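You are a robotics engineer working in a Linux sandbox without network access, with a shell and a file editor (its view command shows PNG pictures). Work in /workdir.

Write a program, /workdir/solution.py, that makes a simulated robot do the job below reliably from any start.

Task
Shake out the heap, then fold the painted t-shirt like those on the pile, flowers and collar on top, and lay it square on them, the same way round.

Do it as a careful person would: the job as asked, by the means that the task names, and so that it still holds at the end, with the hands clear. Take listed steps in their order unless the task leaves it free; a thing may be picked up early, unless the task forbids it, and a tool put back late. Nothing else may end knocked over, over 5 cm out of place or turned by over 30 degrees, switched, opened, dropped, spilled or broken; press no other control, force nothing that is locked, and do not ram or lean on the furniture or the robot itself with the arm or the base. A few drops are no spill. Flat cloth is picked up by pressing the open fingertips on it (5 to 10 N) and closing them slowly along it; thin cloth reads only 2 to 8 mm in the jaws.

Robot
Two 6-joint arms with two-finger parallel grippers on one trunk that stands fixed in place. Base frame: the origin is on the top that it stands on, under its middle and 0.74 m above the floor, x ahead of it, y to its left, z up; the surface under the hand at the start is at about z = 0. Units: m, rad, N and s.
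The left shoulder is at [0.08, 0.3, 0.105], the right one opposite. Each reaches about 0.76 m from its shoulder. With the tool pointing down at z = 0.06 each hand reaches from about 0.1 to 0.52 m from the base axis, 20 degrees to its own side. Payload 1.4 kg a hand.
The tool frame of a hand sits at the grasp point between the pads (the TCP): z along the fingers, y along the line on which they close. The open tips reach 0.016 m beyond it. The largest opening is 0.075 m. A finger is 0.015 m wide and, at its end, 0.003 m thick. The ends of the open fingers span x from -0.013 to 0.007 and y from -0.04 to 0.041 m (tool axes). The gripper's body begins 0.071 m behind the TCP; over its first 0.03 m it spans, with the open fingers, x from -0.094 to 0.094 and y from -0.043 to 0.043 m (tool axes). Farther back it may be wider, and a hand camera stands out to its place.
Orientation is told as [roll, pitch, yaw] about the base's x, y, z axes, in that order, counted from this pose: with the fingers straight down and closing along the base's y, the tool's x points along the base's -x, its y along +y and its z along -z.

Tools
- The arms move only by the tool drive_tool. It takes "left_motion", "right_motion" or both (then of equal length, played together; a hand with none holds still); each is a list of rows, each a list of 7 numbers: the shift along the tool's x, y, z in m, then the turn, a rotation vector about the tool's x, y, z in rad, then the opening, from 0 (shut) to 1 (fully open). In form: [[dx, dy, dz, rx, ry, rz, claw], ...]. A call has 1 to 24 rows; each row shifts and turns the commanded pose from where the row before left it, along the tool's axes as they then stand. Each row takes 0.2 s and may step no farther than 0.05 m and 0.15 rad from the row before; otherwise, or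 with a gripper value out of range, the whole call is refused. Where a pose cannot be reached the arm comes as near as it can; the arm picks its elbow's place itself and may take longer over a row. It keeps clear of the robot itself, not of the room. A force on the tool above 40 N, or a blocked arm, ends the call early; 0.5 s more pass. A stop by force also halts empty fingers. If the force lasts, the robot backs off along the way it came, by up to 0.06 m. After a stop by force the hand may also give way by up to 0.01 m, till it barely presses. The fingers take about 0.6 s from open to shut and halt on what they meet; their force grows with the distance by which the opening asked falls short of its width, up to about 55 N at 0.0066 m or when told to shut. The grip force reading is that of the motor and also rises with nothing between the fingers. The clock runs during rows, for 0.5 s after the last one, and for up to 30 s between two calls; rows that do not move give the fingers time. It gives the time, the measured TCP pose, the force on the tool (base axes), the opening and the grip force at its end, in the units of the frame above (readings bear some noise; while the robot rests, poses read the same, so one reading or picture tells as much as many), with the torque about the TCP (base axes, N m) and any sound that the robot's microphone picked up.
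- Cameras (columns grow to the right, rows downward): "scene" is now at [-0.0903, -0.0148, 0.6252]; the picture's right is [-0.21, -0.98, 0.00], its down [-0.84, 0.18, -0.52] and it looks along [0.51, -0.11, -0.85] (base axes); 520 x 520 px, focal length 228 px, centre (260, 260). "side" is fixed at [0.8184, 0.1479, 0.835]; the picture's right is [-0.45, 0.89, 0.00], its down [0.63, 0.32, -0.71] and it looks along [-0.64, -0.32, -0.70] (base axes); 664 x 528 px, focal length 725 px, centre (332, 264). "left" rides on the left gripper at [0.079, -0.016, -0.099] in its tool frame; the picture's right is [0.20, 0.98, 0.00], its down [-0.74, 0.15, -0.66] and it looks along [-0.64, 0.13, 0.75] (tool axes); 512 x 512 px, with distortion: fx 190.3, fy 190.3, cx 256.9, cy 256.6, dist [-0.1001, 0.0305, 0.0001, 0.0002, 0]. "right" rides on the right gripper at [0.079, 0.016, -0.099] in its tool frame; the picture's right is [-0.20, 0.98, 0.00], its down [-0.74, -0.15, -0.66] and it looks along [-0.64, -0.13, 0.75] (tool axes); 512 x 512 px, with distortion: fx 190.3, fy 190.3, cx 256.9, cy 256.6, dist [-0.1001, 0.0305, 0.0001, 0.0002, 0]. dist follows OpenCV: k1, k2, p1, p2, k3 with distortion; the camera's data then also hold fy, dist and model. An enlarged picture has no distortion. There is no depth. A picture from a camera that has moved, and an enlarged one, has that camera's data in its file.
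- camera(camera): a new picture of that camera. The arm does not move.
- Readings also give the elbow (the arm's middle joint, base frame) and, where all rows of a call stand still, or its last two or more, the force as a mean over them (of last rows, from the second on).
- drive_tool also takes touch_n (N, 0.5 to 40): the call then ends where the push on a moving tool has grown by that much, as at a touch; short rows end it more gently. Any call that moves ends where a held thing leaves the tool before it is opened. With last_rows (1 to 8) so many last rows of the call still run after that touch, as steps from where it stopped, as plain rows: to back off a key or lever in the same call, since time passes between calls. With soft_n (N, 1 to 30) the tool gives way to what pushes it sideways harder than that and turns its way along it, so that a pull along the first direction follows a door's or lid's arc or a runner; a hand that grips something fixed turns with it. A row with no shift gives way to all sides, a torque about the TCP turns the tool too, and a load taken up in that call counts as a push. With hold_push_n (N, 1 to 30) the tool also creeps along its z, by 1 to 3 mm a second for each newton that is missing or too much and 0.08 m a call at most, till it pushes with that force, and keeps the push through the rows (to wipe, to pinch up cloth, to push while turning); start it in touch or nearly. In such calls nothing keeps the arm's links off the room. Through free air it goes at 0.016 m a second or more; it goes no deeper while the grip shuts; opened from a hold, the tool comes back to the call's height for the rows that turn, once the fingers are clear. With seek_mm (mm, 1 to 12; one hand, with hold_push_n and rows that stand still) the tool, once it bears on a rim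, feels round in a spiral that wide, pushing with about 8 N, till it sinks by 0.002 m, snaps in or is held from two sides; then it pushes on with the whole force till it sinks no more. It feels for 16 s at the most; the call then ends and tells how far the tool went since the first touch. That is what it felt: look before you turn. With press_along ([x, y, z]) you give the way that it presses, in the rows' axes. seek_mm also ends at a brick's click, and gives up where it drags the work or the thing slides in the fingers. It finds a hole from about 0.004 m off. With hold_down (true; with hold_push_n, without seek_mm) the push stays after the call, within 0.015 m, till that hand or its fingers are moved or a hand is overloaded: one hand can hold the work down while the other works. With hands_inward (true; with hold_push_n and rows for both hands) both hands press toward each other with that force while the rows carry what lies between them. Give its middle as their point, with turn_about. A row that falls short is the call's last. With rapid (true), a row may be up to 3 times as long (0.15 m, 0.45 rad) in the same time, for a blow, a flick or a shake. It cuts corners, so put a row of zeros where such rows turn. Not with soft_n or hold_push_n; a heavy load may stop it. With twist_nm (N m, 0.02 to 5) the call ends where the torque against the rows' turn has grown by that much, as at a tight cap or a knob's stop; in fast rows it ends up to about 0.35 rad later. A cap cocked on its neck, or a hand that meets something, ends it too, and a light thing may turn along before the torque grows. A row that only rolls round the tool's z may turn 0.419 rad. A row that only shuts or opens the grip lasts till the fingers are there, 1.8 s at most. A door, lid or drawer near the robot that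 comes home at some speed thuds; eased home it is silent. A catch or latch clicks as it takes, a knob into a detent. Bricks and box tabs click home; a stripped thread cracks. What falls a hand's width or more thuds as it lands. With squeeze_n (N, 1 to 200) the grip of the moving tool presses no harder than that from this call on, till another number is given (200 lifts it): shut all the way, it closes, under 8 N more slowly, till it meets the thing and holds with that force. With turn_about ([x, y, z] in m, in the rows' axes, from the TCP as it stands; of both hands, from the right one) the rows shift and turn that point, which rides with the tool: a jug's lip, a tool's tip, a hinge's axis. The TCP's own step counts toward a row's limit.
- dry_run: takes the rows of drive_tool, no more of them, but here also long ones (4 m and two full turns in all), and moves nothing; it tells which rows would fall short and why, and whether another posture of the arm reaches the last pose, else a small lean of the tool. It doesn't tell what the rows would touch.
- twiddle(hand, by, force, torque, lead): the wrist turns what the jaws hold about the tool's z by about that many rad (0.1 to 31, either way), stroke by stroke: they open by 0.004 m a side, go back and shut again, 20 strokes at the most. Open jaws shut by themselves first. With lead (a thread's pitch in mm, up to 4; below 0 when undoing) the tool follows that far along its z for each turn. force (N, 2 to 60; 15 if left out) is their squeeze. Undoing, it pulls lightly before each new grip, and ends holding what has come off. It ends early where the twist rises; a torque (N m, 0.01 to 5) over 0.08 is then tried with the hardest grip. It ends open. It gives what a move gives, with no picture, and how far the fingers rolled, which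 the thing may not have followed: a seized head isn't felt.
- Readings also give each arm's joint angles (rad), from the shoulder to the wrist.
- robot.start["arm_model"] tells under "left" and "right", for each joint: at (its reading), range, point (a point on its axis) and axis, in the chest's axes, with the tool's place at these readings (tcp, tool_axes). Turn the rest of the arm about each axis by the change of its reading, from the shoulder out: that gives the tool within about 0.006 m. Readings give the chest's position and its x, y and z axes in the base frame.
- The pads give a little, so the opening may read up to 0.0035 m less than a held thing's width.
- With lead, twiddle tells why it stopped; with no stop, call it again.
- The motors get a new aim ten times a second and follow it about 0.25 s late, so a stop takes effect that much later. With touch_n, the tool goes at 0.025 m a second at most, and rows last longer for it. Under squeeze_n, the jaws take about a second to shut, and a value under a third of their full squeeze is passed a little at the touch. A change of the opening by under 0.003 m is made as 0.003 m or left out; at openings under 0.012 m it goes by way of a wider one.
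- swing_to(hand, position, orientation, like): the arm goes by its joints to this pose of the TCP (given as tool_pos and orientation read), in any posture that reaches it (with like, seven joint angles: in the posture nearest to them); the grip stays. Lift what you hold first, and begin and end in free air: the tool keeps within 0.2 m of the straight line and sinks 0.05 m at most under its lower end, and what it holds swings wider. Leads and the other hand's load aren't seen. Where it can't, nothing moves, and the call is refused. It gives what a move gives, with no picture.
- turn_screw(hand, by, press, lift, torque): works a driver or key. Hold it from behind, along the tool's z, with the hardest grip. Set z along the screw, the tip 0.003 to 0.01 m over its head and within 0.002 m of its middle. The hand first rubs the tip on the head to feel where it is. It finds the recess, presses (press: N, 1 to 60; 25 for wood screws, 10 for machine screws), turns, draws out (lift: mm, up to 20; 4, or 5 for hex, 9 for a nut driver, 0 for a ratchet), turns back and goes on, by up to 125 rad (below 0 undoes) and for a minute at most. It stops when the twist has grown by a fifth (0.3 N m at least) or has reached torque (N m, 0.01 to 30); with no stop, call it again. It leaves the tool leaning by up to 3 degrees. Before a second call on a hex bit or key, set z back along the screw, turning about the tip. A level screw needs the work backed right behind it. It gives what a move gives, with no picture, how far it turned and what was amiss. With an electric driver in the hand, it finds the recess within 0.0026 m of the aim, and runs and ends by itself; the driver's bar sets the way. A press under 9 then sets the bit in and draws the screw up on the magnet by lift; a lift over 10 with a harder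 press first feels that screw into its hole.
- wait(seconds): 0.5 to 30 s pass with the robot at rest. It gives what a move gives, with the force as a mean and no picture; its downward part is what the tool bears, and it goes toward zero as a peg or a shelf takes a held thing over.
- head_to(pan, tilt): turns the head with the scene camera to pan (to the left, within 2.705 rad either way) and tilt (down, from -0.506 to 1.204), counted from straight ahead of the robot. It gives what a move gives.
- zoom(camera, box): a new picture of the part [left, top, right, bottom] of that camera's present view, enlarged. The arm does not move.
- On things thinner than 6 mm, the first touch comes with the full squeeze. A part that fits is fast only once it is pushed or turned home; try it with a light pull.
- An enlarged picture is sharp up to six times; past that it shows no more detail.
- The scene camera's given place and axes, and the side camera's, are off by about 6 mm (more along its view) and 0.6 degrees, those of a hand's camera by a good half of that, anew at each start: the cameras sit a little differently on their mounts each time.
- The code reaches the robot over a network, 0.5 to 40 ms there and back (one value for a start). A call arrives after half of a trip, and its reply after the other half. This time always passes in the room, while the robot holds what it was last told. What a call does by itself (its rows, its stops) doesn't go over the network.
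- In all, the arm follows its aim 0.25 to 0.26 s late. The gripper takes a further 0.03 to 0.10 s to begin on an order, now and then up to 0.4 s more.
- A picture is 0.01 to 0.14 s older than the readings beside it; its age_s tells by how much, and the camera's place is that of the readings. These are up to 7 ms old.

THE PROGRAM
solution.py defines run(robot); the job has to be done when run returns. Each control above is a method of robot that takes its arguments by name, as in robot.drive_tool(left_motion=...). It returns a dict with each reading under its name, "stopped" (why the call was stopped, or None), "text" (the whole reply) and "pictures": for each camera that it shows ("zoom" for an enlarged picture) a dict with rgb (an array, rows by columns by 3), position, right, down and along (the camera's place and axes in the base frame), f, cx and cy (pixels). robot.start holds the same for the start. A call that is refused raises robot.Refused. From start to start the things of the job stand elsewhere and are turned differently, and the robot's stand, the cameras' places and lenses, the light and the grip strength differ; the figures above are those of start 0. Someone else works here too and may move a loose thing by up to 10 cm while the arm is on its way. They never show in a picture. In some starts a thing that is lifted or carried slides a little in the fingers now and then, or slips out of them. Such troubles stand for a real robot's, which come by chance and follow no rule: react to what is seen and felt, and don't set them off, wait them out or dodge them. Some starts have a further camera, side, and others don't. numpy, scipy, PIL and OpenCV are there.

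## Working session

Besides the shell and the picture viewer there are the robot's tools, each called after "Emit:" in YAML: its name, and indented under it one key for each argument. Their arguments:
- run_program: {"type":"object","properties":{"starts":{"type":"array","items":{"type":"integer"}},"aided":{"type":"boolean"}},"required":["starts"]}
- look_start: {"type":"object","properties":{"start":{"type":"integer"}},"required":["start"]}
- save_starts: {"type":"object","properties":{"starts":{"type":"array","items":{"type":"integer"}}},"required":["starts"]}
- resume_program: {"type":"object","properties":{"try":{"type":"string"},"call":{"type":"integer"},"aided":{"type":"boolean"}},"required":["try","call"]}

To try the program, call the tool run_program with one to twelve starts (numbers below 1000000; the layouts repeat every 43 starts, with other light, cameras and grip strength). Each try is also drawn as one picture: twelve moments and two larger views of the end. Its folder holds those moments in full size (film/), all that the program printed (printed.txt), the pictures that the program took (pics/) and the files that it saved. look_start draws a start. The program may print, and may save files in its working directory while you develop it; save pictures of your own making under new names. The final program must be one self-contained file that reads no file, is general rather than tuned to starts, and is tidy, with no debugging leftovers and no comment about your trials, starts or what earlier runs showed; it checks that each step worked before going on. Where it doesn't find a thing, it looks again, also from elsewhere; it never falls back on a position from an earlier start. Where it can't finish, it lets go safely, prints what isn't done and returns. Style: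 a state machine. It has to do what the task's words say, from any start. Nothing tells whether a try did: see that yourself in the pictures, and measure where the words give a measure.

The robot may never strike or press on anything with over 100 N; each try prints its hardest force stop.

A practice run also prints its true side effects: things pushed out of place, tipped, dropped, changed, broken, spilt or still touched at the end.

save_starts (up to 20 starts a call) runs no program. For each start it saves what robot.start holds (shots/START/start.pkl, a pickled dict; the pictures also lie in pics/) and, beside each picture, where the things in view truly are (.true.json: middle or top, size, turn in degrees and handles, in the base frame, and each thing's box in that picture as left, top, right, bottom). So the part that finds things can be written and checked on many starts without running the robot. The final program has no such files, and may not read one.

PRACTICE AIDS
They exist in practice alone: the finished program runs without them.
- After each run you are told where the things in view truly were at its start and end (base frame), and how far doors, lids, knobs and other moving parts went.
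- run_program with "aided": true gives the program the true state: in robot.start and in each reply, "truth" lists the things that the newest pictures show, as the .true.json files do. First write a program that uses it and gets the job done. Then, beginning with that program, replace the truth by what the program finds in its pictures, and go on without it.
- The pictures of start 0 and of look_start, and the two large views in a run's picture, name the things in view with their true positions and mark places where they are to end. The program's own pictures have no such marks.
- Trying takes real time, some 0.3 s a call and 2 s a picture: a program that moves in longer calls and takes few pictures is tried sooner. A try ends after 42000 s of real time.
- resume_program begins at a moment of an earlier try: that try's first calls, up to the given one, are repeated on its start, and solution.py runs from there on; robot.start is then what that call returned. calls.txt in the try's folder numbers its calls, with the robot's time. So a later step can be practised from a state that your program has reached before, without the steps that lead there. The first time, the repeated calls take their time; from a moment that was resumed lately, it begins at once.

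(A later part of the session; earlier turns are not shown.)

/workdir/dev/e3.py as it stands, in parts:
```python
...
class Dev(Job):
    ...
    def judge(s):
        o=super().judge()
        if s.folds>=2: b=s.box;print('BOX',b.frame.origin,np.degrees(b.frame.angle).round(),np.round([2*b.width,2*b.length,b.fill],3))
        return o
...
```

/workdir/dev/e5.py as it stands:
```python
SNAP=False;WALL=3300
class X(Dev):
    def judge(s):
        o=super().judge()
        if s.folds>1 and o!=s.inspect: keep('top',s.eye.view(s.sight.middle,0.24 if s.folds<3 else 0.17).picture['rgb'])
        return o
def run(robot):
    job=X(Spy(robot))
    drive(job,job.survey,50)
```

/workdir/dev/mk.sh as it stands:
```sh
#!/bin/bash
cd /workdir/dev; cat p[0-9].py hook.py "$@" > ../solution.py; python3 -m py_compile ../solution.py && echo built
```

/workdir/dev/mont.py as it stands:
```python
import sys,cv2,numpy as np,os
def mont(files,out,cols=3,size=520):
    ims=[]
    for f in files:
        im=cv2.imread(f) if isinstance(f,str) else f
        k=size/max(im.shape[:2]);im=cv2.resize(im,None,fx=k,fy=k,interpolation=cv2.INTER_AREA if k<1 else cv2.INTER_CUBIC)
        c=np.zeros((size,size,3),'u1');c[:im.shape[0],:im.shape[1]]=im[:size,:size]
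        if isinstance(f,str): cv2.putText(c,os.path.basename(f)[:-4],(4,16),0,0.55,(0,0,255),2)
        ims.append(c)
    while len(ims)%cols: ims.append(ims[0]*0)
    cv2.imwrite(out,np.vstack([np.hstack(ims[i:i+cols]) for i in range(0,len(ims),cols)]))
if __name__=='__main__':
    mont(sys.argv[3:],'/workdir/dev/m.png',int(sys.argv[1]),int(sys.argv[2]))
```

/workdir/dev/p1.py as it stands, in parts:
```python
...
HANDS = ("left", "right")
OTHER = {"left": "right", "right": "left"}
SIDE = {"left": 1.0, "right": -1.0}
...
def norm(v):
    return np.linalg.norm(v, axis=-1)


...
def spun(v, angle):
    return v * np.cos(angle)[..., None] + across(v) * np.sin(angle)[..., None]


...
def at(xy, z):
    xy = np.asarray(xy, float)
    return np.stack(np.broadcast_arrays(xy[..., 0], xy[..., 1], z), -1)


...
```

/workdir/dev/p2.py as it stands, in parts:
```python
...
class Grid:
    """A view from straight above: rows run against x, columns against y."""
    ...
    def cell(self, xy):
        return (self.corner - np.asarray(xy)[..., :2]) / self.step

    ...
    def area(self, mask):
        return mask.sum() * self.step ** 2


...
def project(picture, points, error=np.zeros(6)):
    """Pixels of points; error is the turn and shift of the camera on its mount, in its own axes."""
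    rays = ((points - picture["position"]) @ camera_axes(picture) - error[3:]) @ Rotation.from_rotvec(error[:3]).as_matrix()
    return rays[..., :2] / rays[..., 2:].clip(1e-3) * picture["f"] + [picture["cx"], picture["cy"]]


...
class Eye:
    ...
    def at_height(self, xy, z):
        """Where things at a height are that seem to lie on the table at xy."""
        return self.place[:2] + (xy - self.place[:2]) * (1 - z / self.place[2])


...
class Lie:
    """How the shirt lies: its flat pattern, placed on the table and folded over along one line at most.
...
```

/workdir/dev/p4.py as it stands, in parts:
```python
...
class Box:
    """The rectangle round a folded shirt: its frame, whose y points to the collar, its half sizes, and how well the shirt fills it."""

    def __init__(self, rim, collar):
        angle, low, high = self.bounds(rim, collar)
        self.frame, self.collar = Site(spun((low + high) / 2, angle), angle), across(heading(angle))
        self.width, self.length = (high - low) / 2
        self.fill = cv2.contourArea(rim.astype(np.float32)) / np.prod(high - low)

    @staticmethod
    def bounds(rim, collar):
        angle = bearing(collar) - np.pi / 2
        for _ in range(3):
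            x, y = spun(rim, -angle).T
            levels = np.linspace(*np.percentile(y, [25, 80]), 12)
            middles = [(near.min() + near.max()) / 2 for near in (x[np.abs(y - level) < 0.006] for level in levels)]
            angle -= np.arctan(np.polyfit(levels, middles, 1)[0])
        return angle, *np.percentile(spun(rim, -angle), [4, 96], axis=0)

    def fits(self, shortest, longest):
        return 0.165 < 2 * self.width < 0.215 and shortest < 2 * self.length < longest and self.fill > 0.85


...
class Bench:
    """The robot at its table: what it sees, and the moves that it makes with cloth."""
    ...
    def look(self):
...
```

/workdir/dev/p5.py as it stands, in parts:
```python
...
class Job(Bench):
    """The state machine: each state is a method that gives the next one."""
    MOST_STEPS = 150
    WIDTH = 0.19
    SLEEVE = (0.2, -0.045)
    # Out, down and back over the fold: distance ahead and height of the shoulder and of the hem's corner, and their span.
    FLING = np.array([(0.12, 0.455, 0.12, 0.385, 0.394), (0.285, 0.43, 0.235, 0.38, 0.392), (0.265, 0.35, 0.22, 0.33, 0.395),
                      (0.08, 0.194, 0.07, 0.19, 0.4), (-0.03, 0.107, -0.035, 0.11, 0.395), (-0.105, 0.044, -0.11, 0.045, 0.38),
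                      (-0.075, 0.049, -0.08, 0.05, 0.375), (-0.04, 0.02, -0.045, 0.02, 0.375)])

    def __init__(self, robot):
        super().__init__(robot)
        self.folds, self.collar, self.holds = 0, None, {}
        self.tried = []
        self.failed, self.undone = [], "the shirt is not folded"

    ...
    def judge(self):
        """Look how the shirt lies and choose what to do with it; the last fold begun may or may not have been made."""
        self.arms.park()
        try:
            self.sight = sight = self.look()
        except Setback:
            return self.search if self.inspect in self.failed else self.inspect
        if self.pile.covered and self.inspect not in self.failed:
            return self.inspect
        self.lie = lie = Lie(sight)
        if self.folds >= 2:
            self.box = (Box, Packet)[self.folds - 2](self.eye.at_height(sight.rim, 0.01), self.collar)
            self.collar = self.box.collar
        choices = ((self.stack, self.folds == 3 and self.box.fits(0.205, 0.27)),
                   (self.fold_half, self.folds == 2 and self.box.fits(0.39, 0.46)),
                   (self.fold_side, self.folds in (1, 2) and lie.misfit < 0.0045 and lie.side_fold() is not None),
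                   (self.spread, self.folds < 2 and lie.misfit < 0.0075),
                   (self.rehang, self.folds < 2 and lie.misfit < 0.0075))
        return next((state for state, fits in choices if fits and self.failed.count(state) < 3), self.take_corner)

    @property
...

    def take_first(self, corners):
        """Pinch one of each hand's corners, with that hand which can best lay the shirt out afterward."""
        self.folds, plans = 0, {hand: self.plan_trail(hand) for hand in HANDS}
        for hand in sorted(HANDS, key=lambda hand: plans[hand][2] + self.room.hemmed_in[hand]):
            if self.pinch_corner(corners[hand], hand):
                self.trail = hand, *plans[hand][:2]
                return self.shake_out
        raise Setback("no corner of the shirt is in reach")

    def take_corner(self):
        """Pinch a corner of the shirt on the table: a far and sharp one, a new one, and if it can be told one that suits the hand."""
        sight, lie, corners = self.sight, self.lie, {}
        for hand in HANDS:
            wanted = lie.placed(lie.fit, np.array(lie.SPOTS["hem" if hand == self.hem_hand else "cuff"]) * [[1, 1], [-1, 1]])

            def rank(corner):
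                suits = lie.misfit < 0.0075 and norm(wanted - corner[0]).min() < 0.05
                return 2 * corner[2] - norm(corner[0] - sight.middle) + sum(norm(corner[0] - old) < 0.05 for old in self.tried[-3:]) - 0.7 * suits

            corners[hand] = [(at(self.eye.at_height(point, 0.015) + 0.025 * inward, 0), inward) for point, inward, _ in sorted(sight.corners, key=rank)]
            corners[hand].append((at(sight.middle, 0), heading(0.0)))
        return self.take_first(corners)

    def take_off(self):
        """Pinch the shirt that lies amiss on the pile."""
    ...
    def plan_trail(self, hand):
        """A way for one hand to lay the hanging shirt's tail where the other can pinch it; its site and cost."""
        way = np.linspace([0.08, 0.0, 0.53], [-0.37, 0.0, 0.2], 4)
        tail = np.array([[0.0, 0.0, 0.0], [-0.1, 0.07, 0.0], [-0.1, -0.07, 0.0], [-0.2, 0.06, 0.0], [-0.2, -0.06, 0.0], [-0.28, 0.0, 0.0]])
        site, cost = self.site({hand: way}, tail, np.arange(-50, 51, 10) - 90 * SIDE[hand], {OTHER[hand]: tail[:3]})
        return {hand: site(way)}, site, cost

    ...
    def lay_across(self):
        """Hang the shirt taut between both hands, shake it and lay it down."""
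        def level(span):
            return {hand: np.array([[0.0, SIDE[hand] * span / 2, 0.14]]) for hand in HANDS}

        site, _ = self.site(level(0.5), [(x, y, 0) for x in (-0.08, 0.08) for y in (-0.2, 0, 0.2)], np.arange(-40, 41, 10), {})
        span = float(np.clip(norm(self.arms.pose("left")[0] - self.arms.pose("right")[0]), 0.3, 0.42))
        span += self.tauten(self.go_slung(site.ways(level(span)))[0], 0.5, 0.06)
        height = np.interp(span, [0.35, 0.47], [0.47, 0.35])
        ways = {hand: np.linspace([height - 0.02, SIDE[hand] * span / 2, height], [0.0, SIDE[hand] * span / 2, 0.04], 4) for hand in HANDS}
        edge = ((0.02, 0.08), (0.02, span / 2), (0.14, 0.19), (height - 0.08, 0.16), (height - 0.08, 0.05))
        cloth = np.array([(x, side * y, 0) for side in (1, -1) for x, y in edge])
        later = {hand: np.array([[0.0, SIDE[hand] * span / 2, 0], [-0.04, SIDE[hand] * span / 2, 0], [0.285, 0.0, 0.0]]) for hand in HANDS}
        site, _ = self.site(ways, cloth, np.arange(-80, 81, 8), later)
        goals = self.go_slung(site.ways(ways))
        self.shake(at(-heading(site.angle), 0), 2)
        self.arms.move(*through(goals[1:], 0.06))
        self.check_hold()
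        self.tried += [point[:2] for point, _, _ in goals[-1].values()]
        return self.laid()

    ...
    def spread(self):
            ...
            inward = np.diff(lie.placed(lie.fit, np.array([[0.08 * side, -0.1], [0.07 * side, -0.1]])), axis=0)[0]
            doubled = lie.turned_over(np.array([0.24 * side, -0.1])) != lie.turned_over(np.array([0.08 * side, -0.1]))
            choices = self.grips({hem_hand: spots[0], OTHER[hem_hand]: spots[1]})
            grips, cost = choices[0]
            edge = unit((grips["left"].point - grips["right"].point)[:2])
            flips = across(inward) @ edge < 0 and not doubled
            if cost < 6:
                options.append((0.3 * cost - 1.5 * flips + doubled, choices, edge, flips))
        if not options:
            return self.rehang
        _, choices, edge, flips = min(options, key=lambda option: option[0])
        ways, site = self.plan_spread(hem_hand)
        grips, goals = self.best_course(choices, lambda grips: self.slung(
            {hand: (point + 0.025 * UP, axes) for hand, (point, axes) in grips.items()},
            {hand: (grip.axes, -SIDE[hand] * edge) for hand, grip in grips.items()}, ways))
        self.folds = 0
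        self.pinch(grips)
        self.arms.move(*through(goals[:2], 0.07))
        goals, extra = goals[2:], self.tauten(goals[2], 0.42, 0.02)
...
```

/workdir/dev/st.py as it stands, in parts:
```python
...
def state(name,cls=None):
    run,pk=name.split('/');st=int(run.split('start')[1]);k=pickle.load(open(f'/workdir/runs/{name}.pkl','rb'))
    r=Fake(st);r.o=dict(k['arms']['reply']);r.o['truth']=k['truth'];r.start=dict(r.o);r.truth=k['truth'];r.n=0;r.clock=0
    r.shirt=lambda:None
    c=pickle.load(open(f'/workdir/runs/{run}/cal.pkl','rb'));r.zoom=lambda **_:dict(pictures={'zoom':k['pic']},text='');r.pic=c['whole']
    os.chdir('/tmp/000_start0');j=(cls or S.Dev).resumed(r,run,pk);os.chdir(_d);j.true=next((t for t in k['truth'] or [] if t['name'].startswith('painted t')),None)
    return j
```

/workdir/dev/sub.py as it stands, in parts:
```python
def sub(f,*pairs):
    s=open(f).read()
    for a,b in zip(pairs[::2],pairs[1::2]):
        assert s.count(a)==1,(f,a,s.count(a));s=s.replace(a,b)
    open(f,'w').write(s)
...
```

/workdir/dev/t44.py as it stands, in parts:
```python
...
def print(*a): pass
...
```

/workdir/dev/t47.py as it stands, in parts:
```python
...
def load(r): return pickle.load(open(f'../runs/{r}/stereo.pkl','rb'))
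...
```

```bash
cd /workdir/dev && cat rows.py z.py sub.py; nproc; free -g
```

```text
"""rows.py size pattern run...: one row of kept pictures per run"""
import sys,glob,re,cv2,numpy as np
S=int(sys.argv[1]);rows=[]
for r in sys.argv[3:]:
  for d in sorted(glob.glob(f'/workdir/runs/{r}*/')):
    ims=[]
    for f in sorted(glob.glob(d+'k*.jpg')):
        if re.search(sys.argv[2],f.split('/')[-1]):
            im=cv2.imread(f);k=S/max(im.shape[:2]);im=cv2.resize(im,None,fx=k,fy=k,interpolation=cv2.INTER_AREA);o=np.zeros((S,S,3),'u1');o[:im.shape[0],:im.shape[1]]=im[:S,:S]
            cv2.putText(o,d.split('/')[-2].replace('_start','/s')+' '+f.split('/')[-1][1:4],(3,14),0,0.5,(0,0,255),1);ims.append(o)
    if ims: rows.append(np.hstack(ims))
W=max(r.shape[1] for r in rows);cv2.imwrite('/workdir/dev/m.png',np.vstack([np.pad(r,((0,0),(0,W-r.shape[1]),(0,0))) for r in rows]))
"""usage: z.py cols size files  (pkl -> close-up of the shirt, jpg as it is)"""
import sys,pickle,cv2,numpy as np
from mont import mont
ims=[]
for f in sys.argv[3:]:
    if not f.endswith('.pkl'): ims.append(f);continue
    d=pickle.load(open(f,'rb'));im=d['pic']['rgb'][...,::-1]
    b=cv2.morphologyEx((im[...,0].astype(int)-im[...,2]>45).astype('u1'),cv2.MORPH_OPEN,np.ones((3,3)))
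    n,l,st,c=cv2.connectedComponentsWithStats(b);x,y,w,h,_=st[1+st[1:,4].argmax()];r=max(w,h)//2+12;cx,cy=x+w//2,y+h//2
    im=im[max(cy-r,0):cy+r,max(cx-r,0):cx+r]
    im=np.ascontiguousarray(np.clip(im*1.35,0,255).astype('u1'));cv2.putText(im,f.split('/')[-2].replace('start','s')+' '+f.split('/')[-1][1:4],(3,12),0,r/500+0.1,(0,0,255),1)
    ims.append(im)
mont(ims,'m.png',int(sys.argv[1]),int(sys.argv[2]))
def sub(f,*pairs):
    s=open(f).read()
    for a,b in zip(pairs[::2],pairs[1::2]):
        assert s.count(a)==1,(f,a,s.count(a));s=s.replace(a,b)
    open(f,'w').write(s)
def cut(f,a,b,new):
    s=open(f).read();i=s.index(a);k=s.index(b,i) if b else len(s)
    open(f,'w').write(s[:i]+new+s[k:])
2
               total        used        free      shared  buff/cache   available
Mem:               3           0           3           0           0           3
Swap:              0           0           0
```

```bash
cd /workdir/dev && python3 z.py 3 440 ../runs/088_start9/k005_judge.pkl ../runs/088_start9/k007_top.jpg ../runs/088_start9/k009_top.jpg ../runs/088_start9/k010_inspect.jpg ../runs/088_start16/k011_judge.pkl ../runs/088_start16/k013_top.jpg; grep -B6 "would meet" ../runs/088_start9/log.txt | cut -c1-330 | head -40
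```

```text
TRUTH [[0.505, -0.271, 0.016], [0.476, -0.029, 0.002], [0.171, 0.066, 0.002], [0.368, -0.086, 0.001]] [0.146, -0.051, 0.002] 0.56 0.042
LOOK judge 5.2 area 0.082 pile [0.5   0.231] 168
KEEP k013_judge 184
STATE spread call 184 t 299.1 wall 2850
STATE rehang call 184 t 299.1 wall 2850
PINCH {'left': (array([ 0.469, -0.025]), array([0.33, 0.26, 0.64])), 'right': (array([0.185, 0.05 ]), array([ 0.41, -0.08, -0.18]))}
  [185 drive_tool wall 3 dt 4.4 t 303.5] L [0.4675, -0.0198, 0.0766] F[-7.5, 4.3, -2.4] w 0.0388 R [0.1878, 0.04, 0.0716] F[0.3, 0.0, 0.5] w 0.039 !! ['left hand out of reach, approached as far as the arm can: row 17 (row 17: the arm would meet the other arm; short by 0.006 m and 0.017 rad)']
--
TRUTH [[0.505, -0.271, 0.016], [0.476, -0.029, 0.002], [0.171, 0.066, 0.002], [0.368, -0.086, 0.001]] [0.146, -0.051, 0.002] 0.56 0.042
LOOK judge 5.2 area 0.082 pile [0.5   0.231] 168
KEEP k014_judge 189
STATE spread call 189 t 309.0 wall 2858
STATE rehang call 189 t 309.0 wall 2858
PINCH {'left': (array([ 0.469, -0.025]), array([0.33, 0.26, 0.64])), 'right': (array([0.185, 0.05 ]), array([ 0.41, -0.08, -0.18]))}
  [190 drive_tool wall 3 dt 4.4 t 313.4] L [0.4665, -0.017, 0.0773] F[-2.0, 1.7, -1.1] w 0.0388 R [0.189, 0.0402, 0.0719] F[-0.8, -2.6, -0.2] w 0.039 !! ['left hand out of reach, approached as far as the arm can: row 17 (row 17: the arm would meet the other arm; short by 0.01 m and 0.017 rad)']
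--
LOOK judge 5.2 area 0.082 pile [0.5   0.231] 168
KEEP k015_judge 194
STATE spread call 194 t 319.3 wall 2866
STATE rehang call 194 t 319.3 wall 2866
PINCH {'left': (array([ 0.469, -0.025]), array([ 0.37, -0.19, -0.45])), 'right': (array([0.185, 0.05 ]), array([ 0.42, -0.01, -0.02]))}
  faults [0.034, 0.011] {'left': array([ 0.47, -0.02,  0.06]), 'right': array([0.18, 0.05, 0.06])}
  [195 drive_tool wall 3 dt 4.8 t 324.1] L [0.4614, -0.0164, 0.077] F[-3.3, 2.6, -1.2] w 0.0388 R [0.1888, 0.0408, 0.0699] F[0.8, 3.2, 0.4] w 0.039 !! ['left hand out of reach, approached as far as the arm can: row 20 (row 20: the arm would meet the other arm; short by 0.014 m and 0.035 rad)']
--
TRUTH [[0.505, -0.271, 0.016], [0.476, -0.029, 0.002], [0.171, 0.066, 0.002], [0.368, -0.086, 0.001]] [0.146, -0.051, 0.002] 0.56 0.042
LOOK judge 5.2 area 0.082 pile [0.5   0.231] 168
KEEP k016_judge 199
STATE spread call 199 t 329.4 wall 2873
STATE rehang call 199 t 329.4 wall 2873
PINCH {'left': (array([ 0.469, -0.025]), array([0.33, 0.26, 0.64])), 'right': (array([0.184, 0.05 ]), array([ 0.42, -0.05, -0.11]))}
  [200 drive_tool wall 3 dt 4.7 t 334.1] L [0.468, -0.018, 0.0781] F[-5.9, 4.2, -2.7] w 0.0388 R [0.1905, 0.0394, 0.0721] F[1.7, 1.3, 2.0] w 0.039 !! ['left hand out of reach, approached as far as the arm can: row 19 (row 19: the arm would meet the other arm; short by 0.007 m and 0.017 rad)']
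--
LOOK judge 5.2 area 0.082 pile [0.5   0.231] 168
KEEP k017_judge 204
STATE spread call 204 t 339.2 wall 2880
STATE rehang call 204 t 339.2 wall 2880
PINCH {'left': (array([ 0.469, -0.025]), array([ 0.37, -0.19, -0.45])), 'right': (array([0.184, 0.05 ]), array([ 0.42, -0.05, -0.11]))}
  faults [0.035, 0.011] {'left': array([ 0.47, -0.02,  0.06]), 'right': array([0.18, 0.05, 0.06])}
  [205 drive_tool wall 3 dt 4.6 t 343.8] L [0.4592, -0.0131, 0.08] F[-2.1, 1.9, 0.0] w 0.0388 R [0.1878, 0.0409, 0.07] F[1.0, 3.7, 0.9] w 0.039 !! ['left hand out of reach, approached as far as the arm can: row 17 (row 17: the arm would meet the other arm; short by 0.016 m and 0.035 rad)']
--
```

View /workdir/dev/m.png

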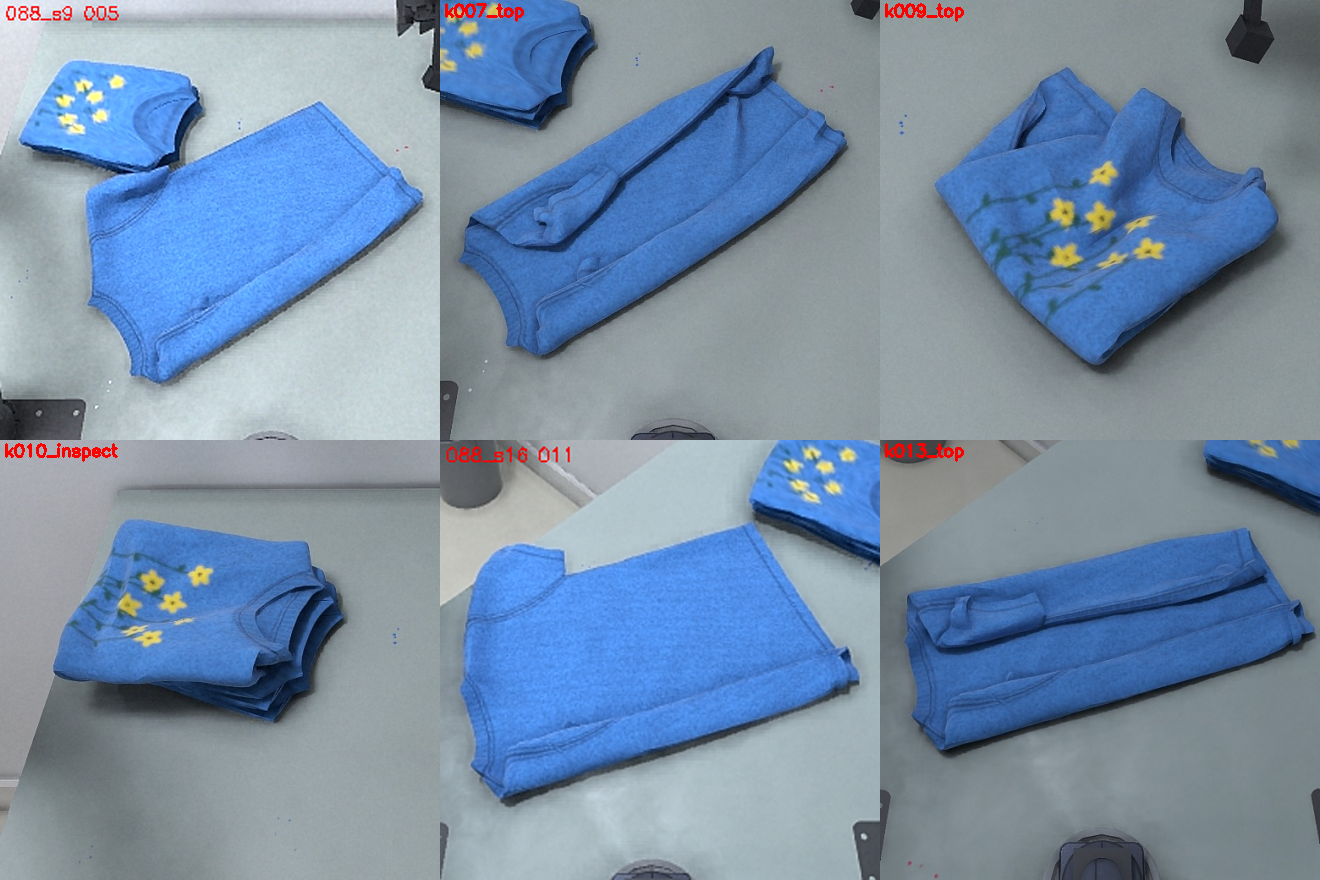

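```bash
cd /workdir/dev && cp p5.py /tmp/p5_088.py && cp p4.py /tmp/p4_088.py && python3 - <<'E'
from sub import *
sub('p5.py',
'''        if self.pile.covered and self.inspect not in self.failed:
            return self.inspect
        self.lie = lie = Lie(sight)
''','''        area = self.grid.area(sight.mask)
        if self.pile.covered and area < 0.025 and self.inspect not in self.failed:
            return self.inspect
        self.lie = lie = Lie(sight)
        self.known = self.folds < 2 and lie.misfit < (0.01 if area > 0.085 else 0.0075)
''',
'''                   (self.spread, self.folds < 2 and lie.misfit < 0.0075),
                   (self.rehang, self.folds < 2 and lie.misfit < 0.0075))
        return next((state for state, fits in choices if fits and self.failed.count(state) < 3), self.take_corner)
''','''                   (self.spread, self.known))
        return self.first_of(*(state for state, fits in choices if fits), *[self.rehang] * int(self.known))

    def first_of(self, *states):
        """The first of the states that has not failed too often; else the shirt is shaken out anew."""
        return next((state for state in states if self.failed.count(state) < 3), self.take_corner)
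''',
'''        if not options:
            return self.rehang
''','''        if not options:
            return self.first_of(self.rehang)
''',
'''    def take_first(self, corners):
        """Pinch one of each hand's corners, with that hand which can best lay the shirt out afterward."""
        self.folds, plans = 0, {hand: self.plan_trail(hand) for hand in HANDS}
        for hand in sorted(HANDS, key=lambda hand: plans[hand][2] + self.room.hemmed_in[hand]):
''','''    def take_first(self, corners, favoured=None):
        """Pinch one of each hand's corners, with the favoured hand or that which can best lay the shirt out afterward."""
        self.folds, plans = 0, {hand: self.plan_trail(hand) for hand in HANDS}
        for hand in sorted(HANDS, key=lambda hand: plans[hand][2] + self.room.hemmed_in[hand] - 3 * (hand == favoured)):
''',
'''                suits = lie.misfit < 0.0075 and norm(wanted - corner[0]).min() < 0.05
''','''                suits = self.known and norm(wanted - corner[0]).min() < 0.05
''',
'''        return self.take_first(corners)

    def take_off''','''        return self.take_first(corners, self.known and self.hem_hand)

    def take_off''',
'''        ways = {hand: np.linspace([height - 0.02, SIDE[hand] * span / 2, height], [0.0, SIDE[hand] * span / 2, 0.04], 4) for hand in HANDS}
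        edge = ((0.02, 0.08), (0.02, span / 2), (0.14, 0.19), (height - 0.08, 0.16), (height - 0.08, 0.05))
        cloth = np.array([(x, side * y, 0) for side in (1, -1) for x, y in edge])
        later = {hand: np.array([[0.0, SIDE[hand] * span / 2, 0], [-0.04, SIDE[hand] * span / 2, 0], [0.285, 0.0, 0.0]]) for hand in HANDS}
        site, _ = self.site(ways, cloth, np.arange(-80, 81, 8), later)
''','''        hem_hand = self.hem_hand
        ways = {hand: np.linspace([height - 0.02, SIDE[hand] * span / 2, height], [0.0, SIDE[hand] * span / 2, 0.04 + 0.03 * (hand != hem_hand)], 4)
                for hand in HANDS}
        later = {hem_hand: ways[hem_hand][-1] * [0, 1, 0] - [[0, 0, 0], [0.02, 0, 0]], OTHER[hem_hand]: np.array([[0.28, 0.0, 0.0]])}
        site, _ = self.site(ways, at(self.DIAGONAL * [1, -SIDE[hem_hand]], 0), np.arange(-80, 81, 4), later)
''',
'''    # Out, down and back''','''    # The outline of the shirt once it is laid down by a corner of its hem (y below 0) and the cuff across from that.
    DIAGONAL = np.array([(0.02, 0.25), (0.02, 0.08), (0.02, -0.08), (0.02, -0.25), (0.11, -0.2), (0.21, -0.14), (0.3, -0.125),
                         (0.29, 0.0), (0.26, 0.09), (0.19, 0.17), (0.11, 0.22), (0.16, 0.08), (0.16, -0.07)])
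    # Out, down and back''',
'''        self.tried = []
''','''        self.tried, self.known = [], False
''')
sub('p4.py',
'''        self.fill = cv2.contourArea(rim.astype(np.float32)) / np.prod(high - low)
''','''        self.fill = cv2.contourArea(rim.astype(np.float32)) / np.prod(high - low)
        self.bulge = np.abs(spun(rim - self.frame.origin, -angle)[:, 0]).max() - self.width
''')
sub('e3.py',"np.round([2*b.width,2*b.length,b.fill],3))","np.round([2*b.width,2*b.length,b.fill,b.bulge],3))")
E
cat t39.py t15.py; ls ../runs/08[3-8]*/k*_top.jpg | wc -l
```

```text
"""dry-run states from kept looks: t39.py name..."""
from st import *
import traceback
Arms.play=S._play
for n in sys.argv[1:]:
    j=state(n);print('=====',n);f=j.judge
    try:
        for i in range(3):
            j.state=f.__name__;print('STATE',j.state);f=f()
            if i==0: print('misfit',round(j.lie.misfit*1000,1))
            if f.__name__=='judge': break
    except Setback as e: print('SETBACK',e)
exec(open('lib.py').read())
import time
class Stub: pass
def world(s):
    st=load(f'../shots/{s}/start.pkl');r=Stub();r.start=st
    room,_=find_table(st['pictures']['scene'])
    t=true_pile(s);p=Pile.__new__(Pile);p.middle=np.array(t['centre'][:2]);p.size=np.array([0.189,0.229]);p.angle=np.radians(t['yaw'])
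    b=Job.__new__(Job);b.room=room;b.grid=Eye.GRID;e=Eye.__new__(Eye);e.room=room;e.whole=st['pictures']['scene'];e.error=np.zeros(6);b.eye=e;b.arms=Arms(r,e);b.reach=Reach(room);room.pile=p;b.holding=set();b.pile=p
    return b,t
if __name__=='__main__':
  for s in range(33):
    b,t=world(s)
    o=np.argsort(bearing(b.room.normals))
    print(s,b.pile.middle,np.degrees(b.pile.angle).round(),[(int(np.degrees(bearing(b.room.normals[k]))),round(b.room.offsets[k],2),'W' if b.room.walled[k] else '') for k in o if b.room.normals[k,0]>-0.5].__repr__().replace('np.float64',''),[round(float(b.room.clearance(b.arms.balls(h))),3) for h in HANDS])
13
```

```bash
cd /workdir/dev && cat st.py; cat > t54.py <<'E'
"""box measures of all kept strips and packets"""
from st import *
import glob,builtins
from mont import mont
ims=[]
for f in sorted(glob.glob('../runs/0[78]*/k*_judge.pkl')):
    d=pickle.load(open(f,'rb'));jb=d.get('job',{})
    if jb.get('folds',0)<2: continue
    n=f[8:-4]
    try:
        j=state(n);g=Bench.look(j)
        b=(Box,Packet)[jb['folds']-2](j.eye.at_height(g.rim,0.01),jb['collar'])
    except Exception as e: builtins.print(n,'ERR',e);continue
    builtins.print(n,jb['folds'],np.round([2*b.width,2*b.length,b.fill,b.bulge],3))
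    G=Grid((-0.16,0.16),(-0.25,0.25),0.0015);pts=b.frame(at(G.xy,0.01))
    im=cv2.remap(d['pic']['rgb'],project(d['pic'],pts,j.eye.error).astype('f4'),None,1)[...,::-1].copy()
    cv2.polylines(im,[np.round(G.cell(np.array([[1,1],[1,-1],[-1,-1],[-1,1]])*[b.width,b.length])[:,::-1]).astype('i4')],True,(0,255,0),1)
    cv2.putText(im,f'{n[:3]} {n[9:-6]} f{b.fill:.2f} b{b.bulge*1000:.0f}',(3,14),0,0.5,(0,0,255),1);ims.append(im)
ims+=[0*ims[0]]*(-len(ims)%5)
cv2.imwrite('m.png',np.vstack([np.hstack(ims[i:i+5]) for i in range(0,len(ims),5)]))
E
python3 t54.py
```

```text
"""Load a kept state into a Job on the stand-in: j=state('059_start0/k005_judge')"""
import sys,os,pickle,numpy as np,builtins
from fake import Fake
os.makedirs('/tmp/000_start0',exist_ok=True);_d=os.getcwd();os.chdir('/tmp/000_start0');sys.path.insert(0,'/workdir')
import solution as S
from solution import *
os.chdir(_d);S.print=print=builtins.print;S.keep=lambda *a:None
def state(name,cls=None):
    run,pk=name.split('/');st=int(run.split('start')[1]);k=pickle.load(open(f'/workdir/runs/{name}.pkl','rb'))
    r=Fake(st);r.o=dict(k['arms']['reply']);r.o['truth']=k['truth'];r.start=dict(r.o);r.truth=k['truth'];r.n=0;r.clock=0
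    r.shirt=lambda:None
    c=pickle.load(open(f'/workdir/runs/{run}/cal.pkl','rb'));r.zoom=lambda **_:dict(pictures={'zoom':k['pic']},text='');r.pic=c['whole']
    os.chdir('/tmp/000_start0');j=(cls or S.Dev).resumed(r,run,pk);os.chdir(_d);j.true=next((t for t in k['truth'] or [] if t['name'].startswith('painted t')),None)
    return jTraceback (most recent call last):
  File "/workdir/dev/t54.py", line 14, in <module>
    builtins.print(n,jb['folds'],np.round([2*b.width,2*b.length,b.fill,b.bulge],3))
                                                                       ^^^^^^^
AttributeError: 'Packet' object has no attribute 'bulge'
```

View /workdir/dev/m.png

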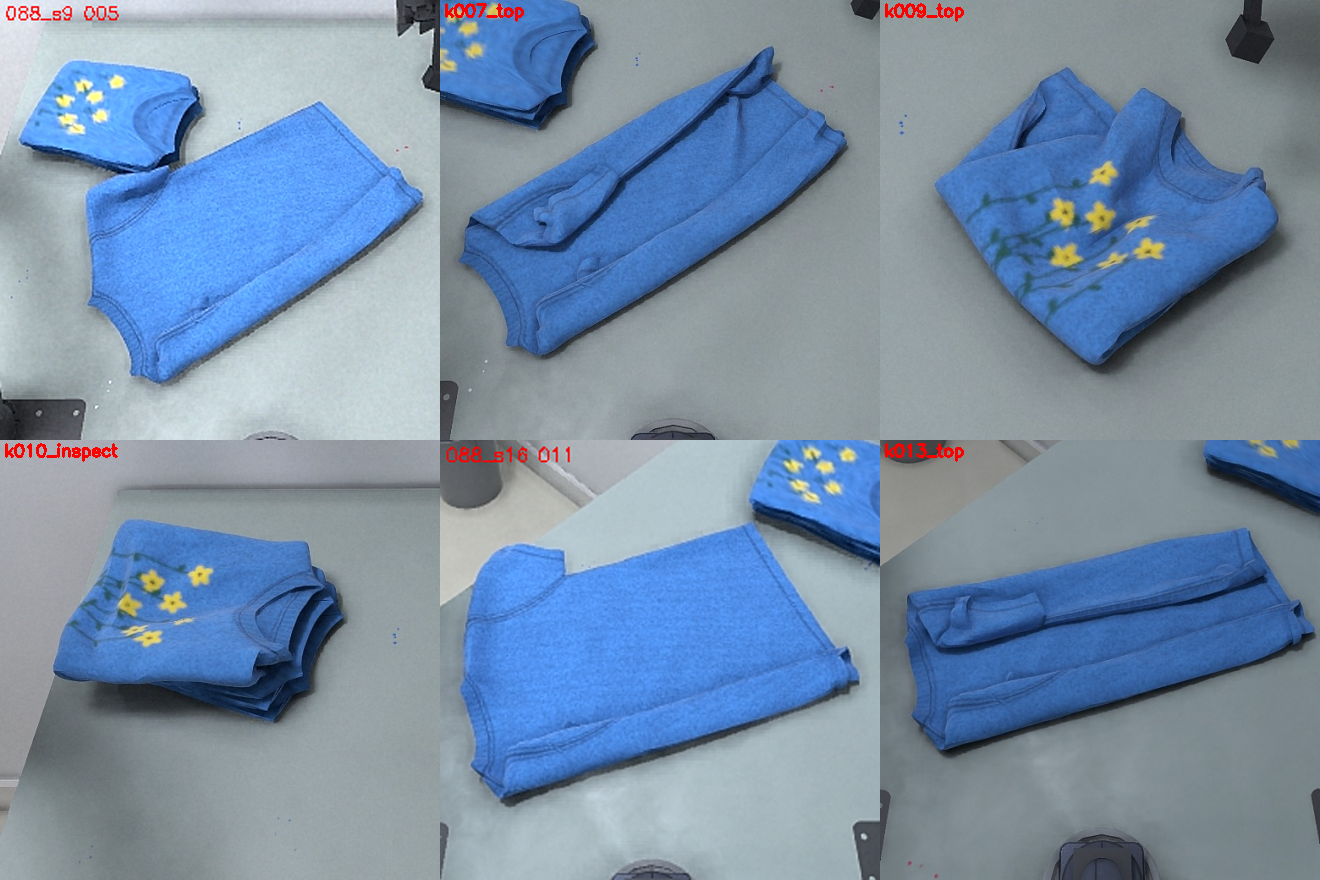

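```bash
cd /workdir/dev && ./mk.sh e3.py e5.py && python3 t54.py
```

```text
built
070_start17/k001_judge 3 [0.19  0.214 0.921 0.003]
071_start8/k001_judge 3 [0.202 0.239 0.897 0.005]
078_start8/k002_judge 2 [0.189 0.423 0.89  0.006]
078_start8/k004_judge 3 [0.191 0.213 0.874 0.003]
079_start13/k002_judge 2 [0.177 0.422 0.954 0.003]
079_start13/k004_judge 3 [0.179 0.192 0.947 0.013]
080_start17/k002_judge 2 [0.188 0.425 0.947 0.001]
080_start17/k004_judge 3 [0.189 0.204 0.939 0.029]
081_start1/k002_judge 2 [0.176 0.427 0.96  0.003]
081_start1/k004_judge 3 [0.174 0.205 0.995 0.012]
082_start5/k002_judge 2 [0.166 0.424 0.971 0.001]
082_start5/k004_judge 3 [0.183 0.161 0.946 0.007]
083_start8/k002_judge 2 [0.186 0.426 0.923 0.002]
083_start8/k004_judge 3 [0.188 0.212 0.93  0.004]
084_start13/k002_judge 2 [0.181 0.423 0.949 0.002]
084_start13/k004_judge 3 [0.183 0.203 0.953 0.008]
085_start17/k002_judge 2 [0.19  0.424 0.953 0.002]
085_start17/k004_judge 3 [0.192 0.208 0.962 0.016]
086_start1/k002_judge 2 [0.173 0.425 0.96  0.004]
086_start1/k004_judge 3 [0.182 0.197 0.966 0.007]
087_start5/k002_judge 2 [0.177 0.426 0.936 0.002]
087_start5/k004_judge 3 [0.185 0.174 0.893 0.006]
088_start16/k012_judge 2 [0.186 0.422 0.937 0.004]
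088_start9/k006_judge 2 [0.189 0.427 0.931 0.002]
088_start9/k008_judge 3 [0.207 0.222 0.944 0.04 ]
```

View /workdir/dev/m.png

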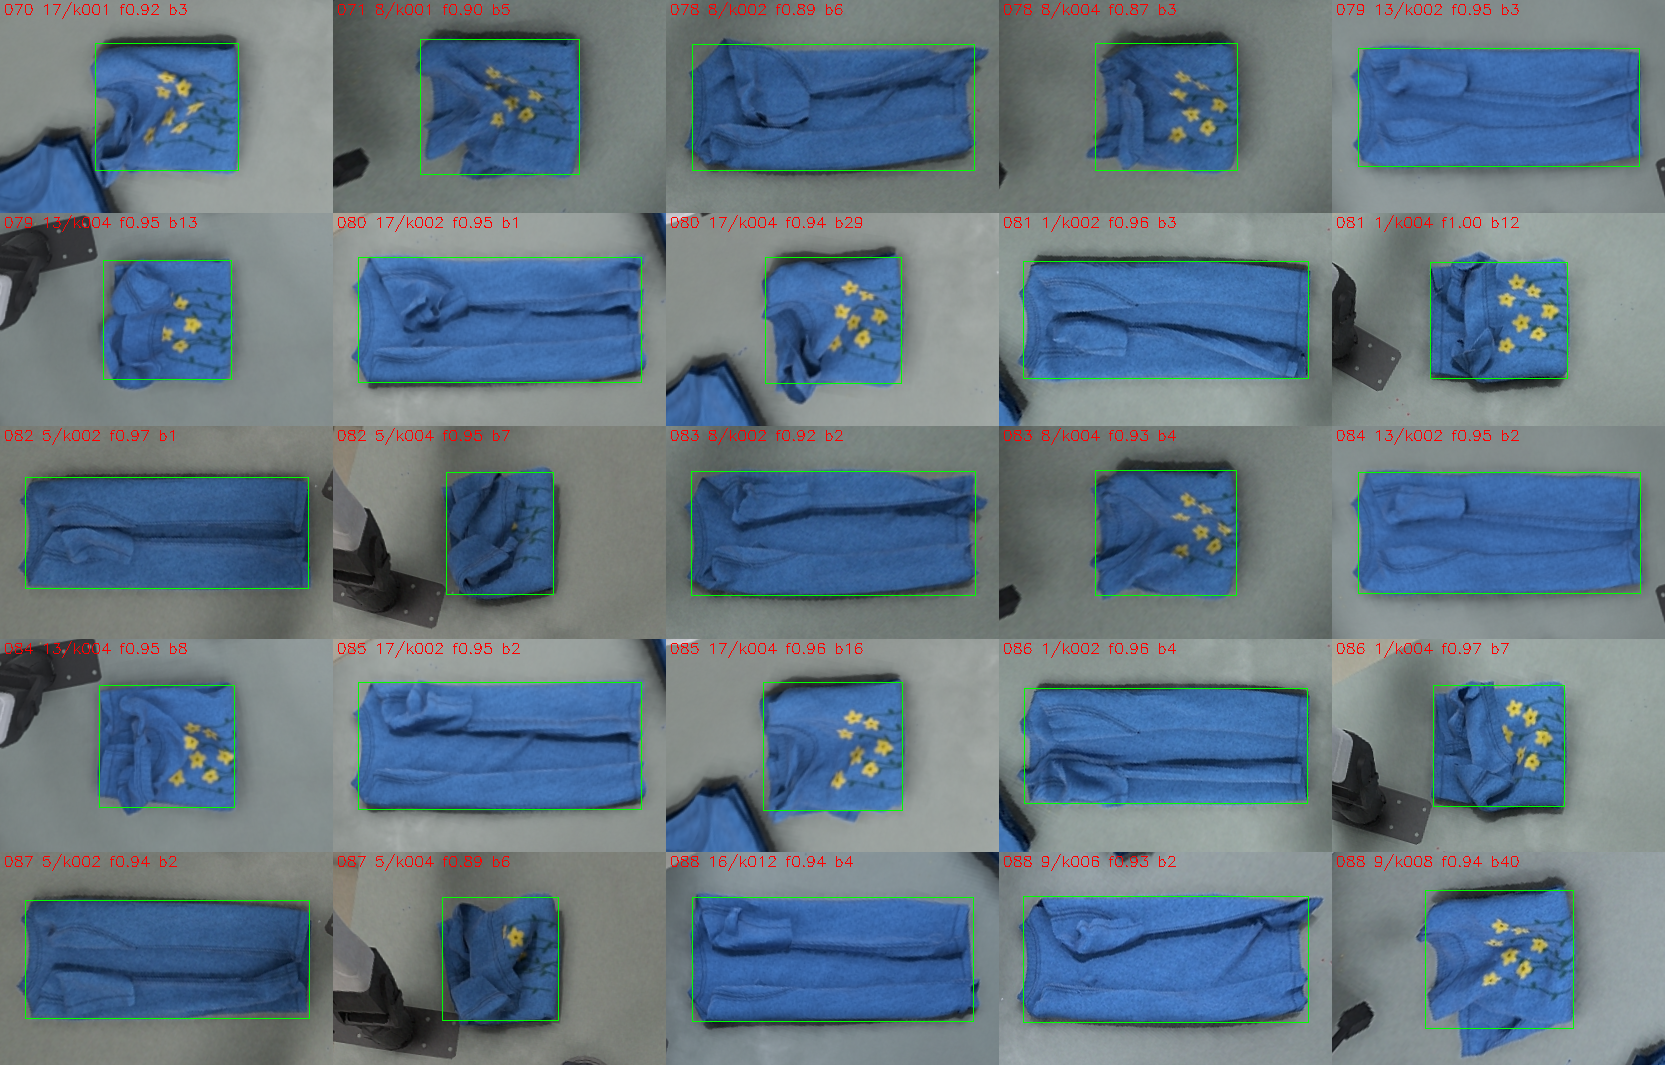

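```bash
cd /workdir/dev && python3 - <<'E'
from sub import *
sub('p4.py','and self.fill > 0.85\n','and self.fill > 0.85 and self.bulge < 0.02\n',
'''its half sizes, and how well the shirt fills it."""''','''its half sizes, and how well the shirt keeps to it."""''')
sub('e5.py','WALL=3300','WALL=4200')
E
./mk.sh e3.py e5.py && for n in 088_start16/k001_judge 088_start16/k003_judge 088_start16/k009_judge 088_start9/k013_judge; do python3 t39.py $n 2>&1 | grep -v '^ ' | cut -c1-200; done
```

```text
built
===== 088_start16/k001_judge
STATE judge
LOOK judge  area 0.037 pile [ 0.542 -0.265] 154
misfit 14.4
STATE take_corner
SITE ['left'] [ 0.3   -0.015] -80.0 0.01 cpu 0.04
SITE ['right'] [0.315 0.06 ] 110.0 0.03 cpu 0.05
PINCH {'left': (array([0.235, 0.062]), array([ 0.  , -0.  , -0.06]))}
STATE shake_out
LOOK shake_out  area 0.037 pile [ 0.542 -0.265] 154
PINCH {'right': (array([ 0.359, -0.125]), array([ 0.  , -0.  , -1.25]))}
===== 088_start16/k003_judge
STATE judge
LOOK judge 7.6 area 0.076 pile [ 0.542 -0.265] 154
misfit 7.6
STATE take_corner
SITE ['left'] [ 0.3   -0.015] -80.0 0.01 cpu 0.04
SITE ['right'] [0.315 0.06 ] 110.0 0.03 cpu 0.05
PINCH {'left': (array([0.15 , 0.091]), array([ 0.  , -0.  , -0.06]))}
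STATE shake_out
LOOK shake_out  area 0.076 pile [ 0.542 -0.265] 154
PINCH {'right': (array([ 0.37 , -0.285]), array([ 0.  , -0.  , -1.77]))}
===== 088_start16/k009_judge
STATE judge
LOOK judge 2.7 area 0.103 pile [ 0.542 -0.265] 154
misfit 2.7
STATE spread
STATE rehang
PINCH {'left': (array([0.164, 0.137]), array([ 0.  , -0.  , -0.01])), 'right': (array([ 0.536, -0.07 ]), array([0.44, 0.3 , 0.57]))}
===== 088_start9/k013_judge
STATE judge
LOOK judge 5.2 area 0.082 pile [0.5   0.231] 168
misfit 5.2
STATE spread
STATE rehang
PINCH {'left': (array([ 0.469, -0.025]), array([0.33, 0.26, 0.64])), 'right': (array([0.185, 0.05 ]), array([ 0.41, -0.08, -0.18]))}
```

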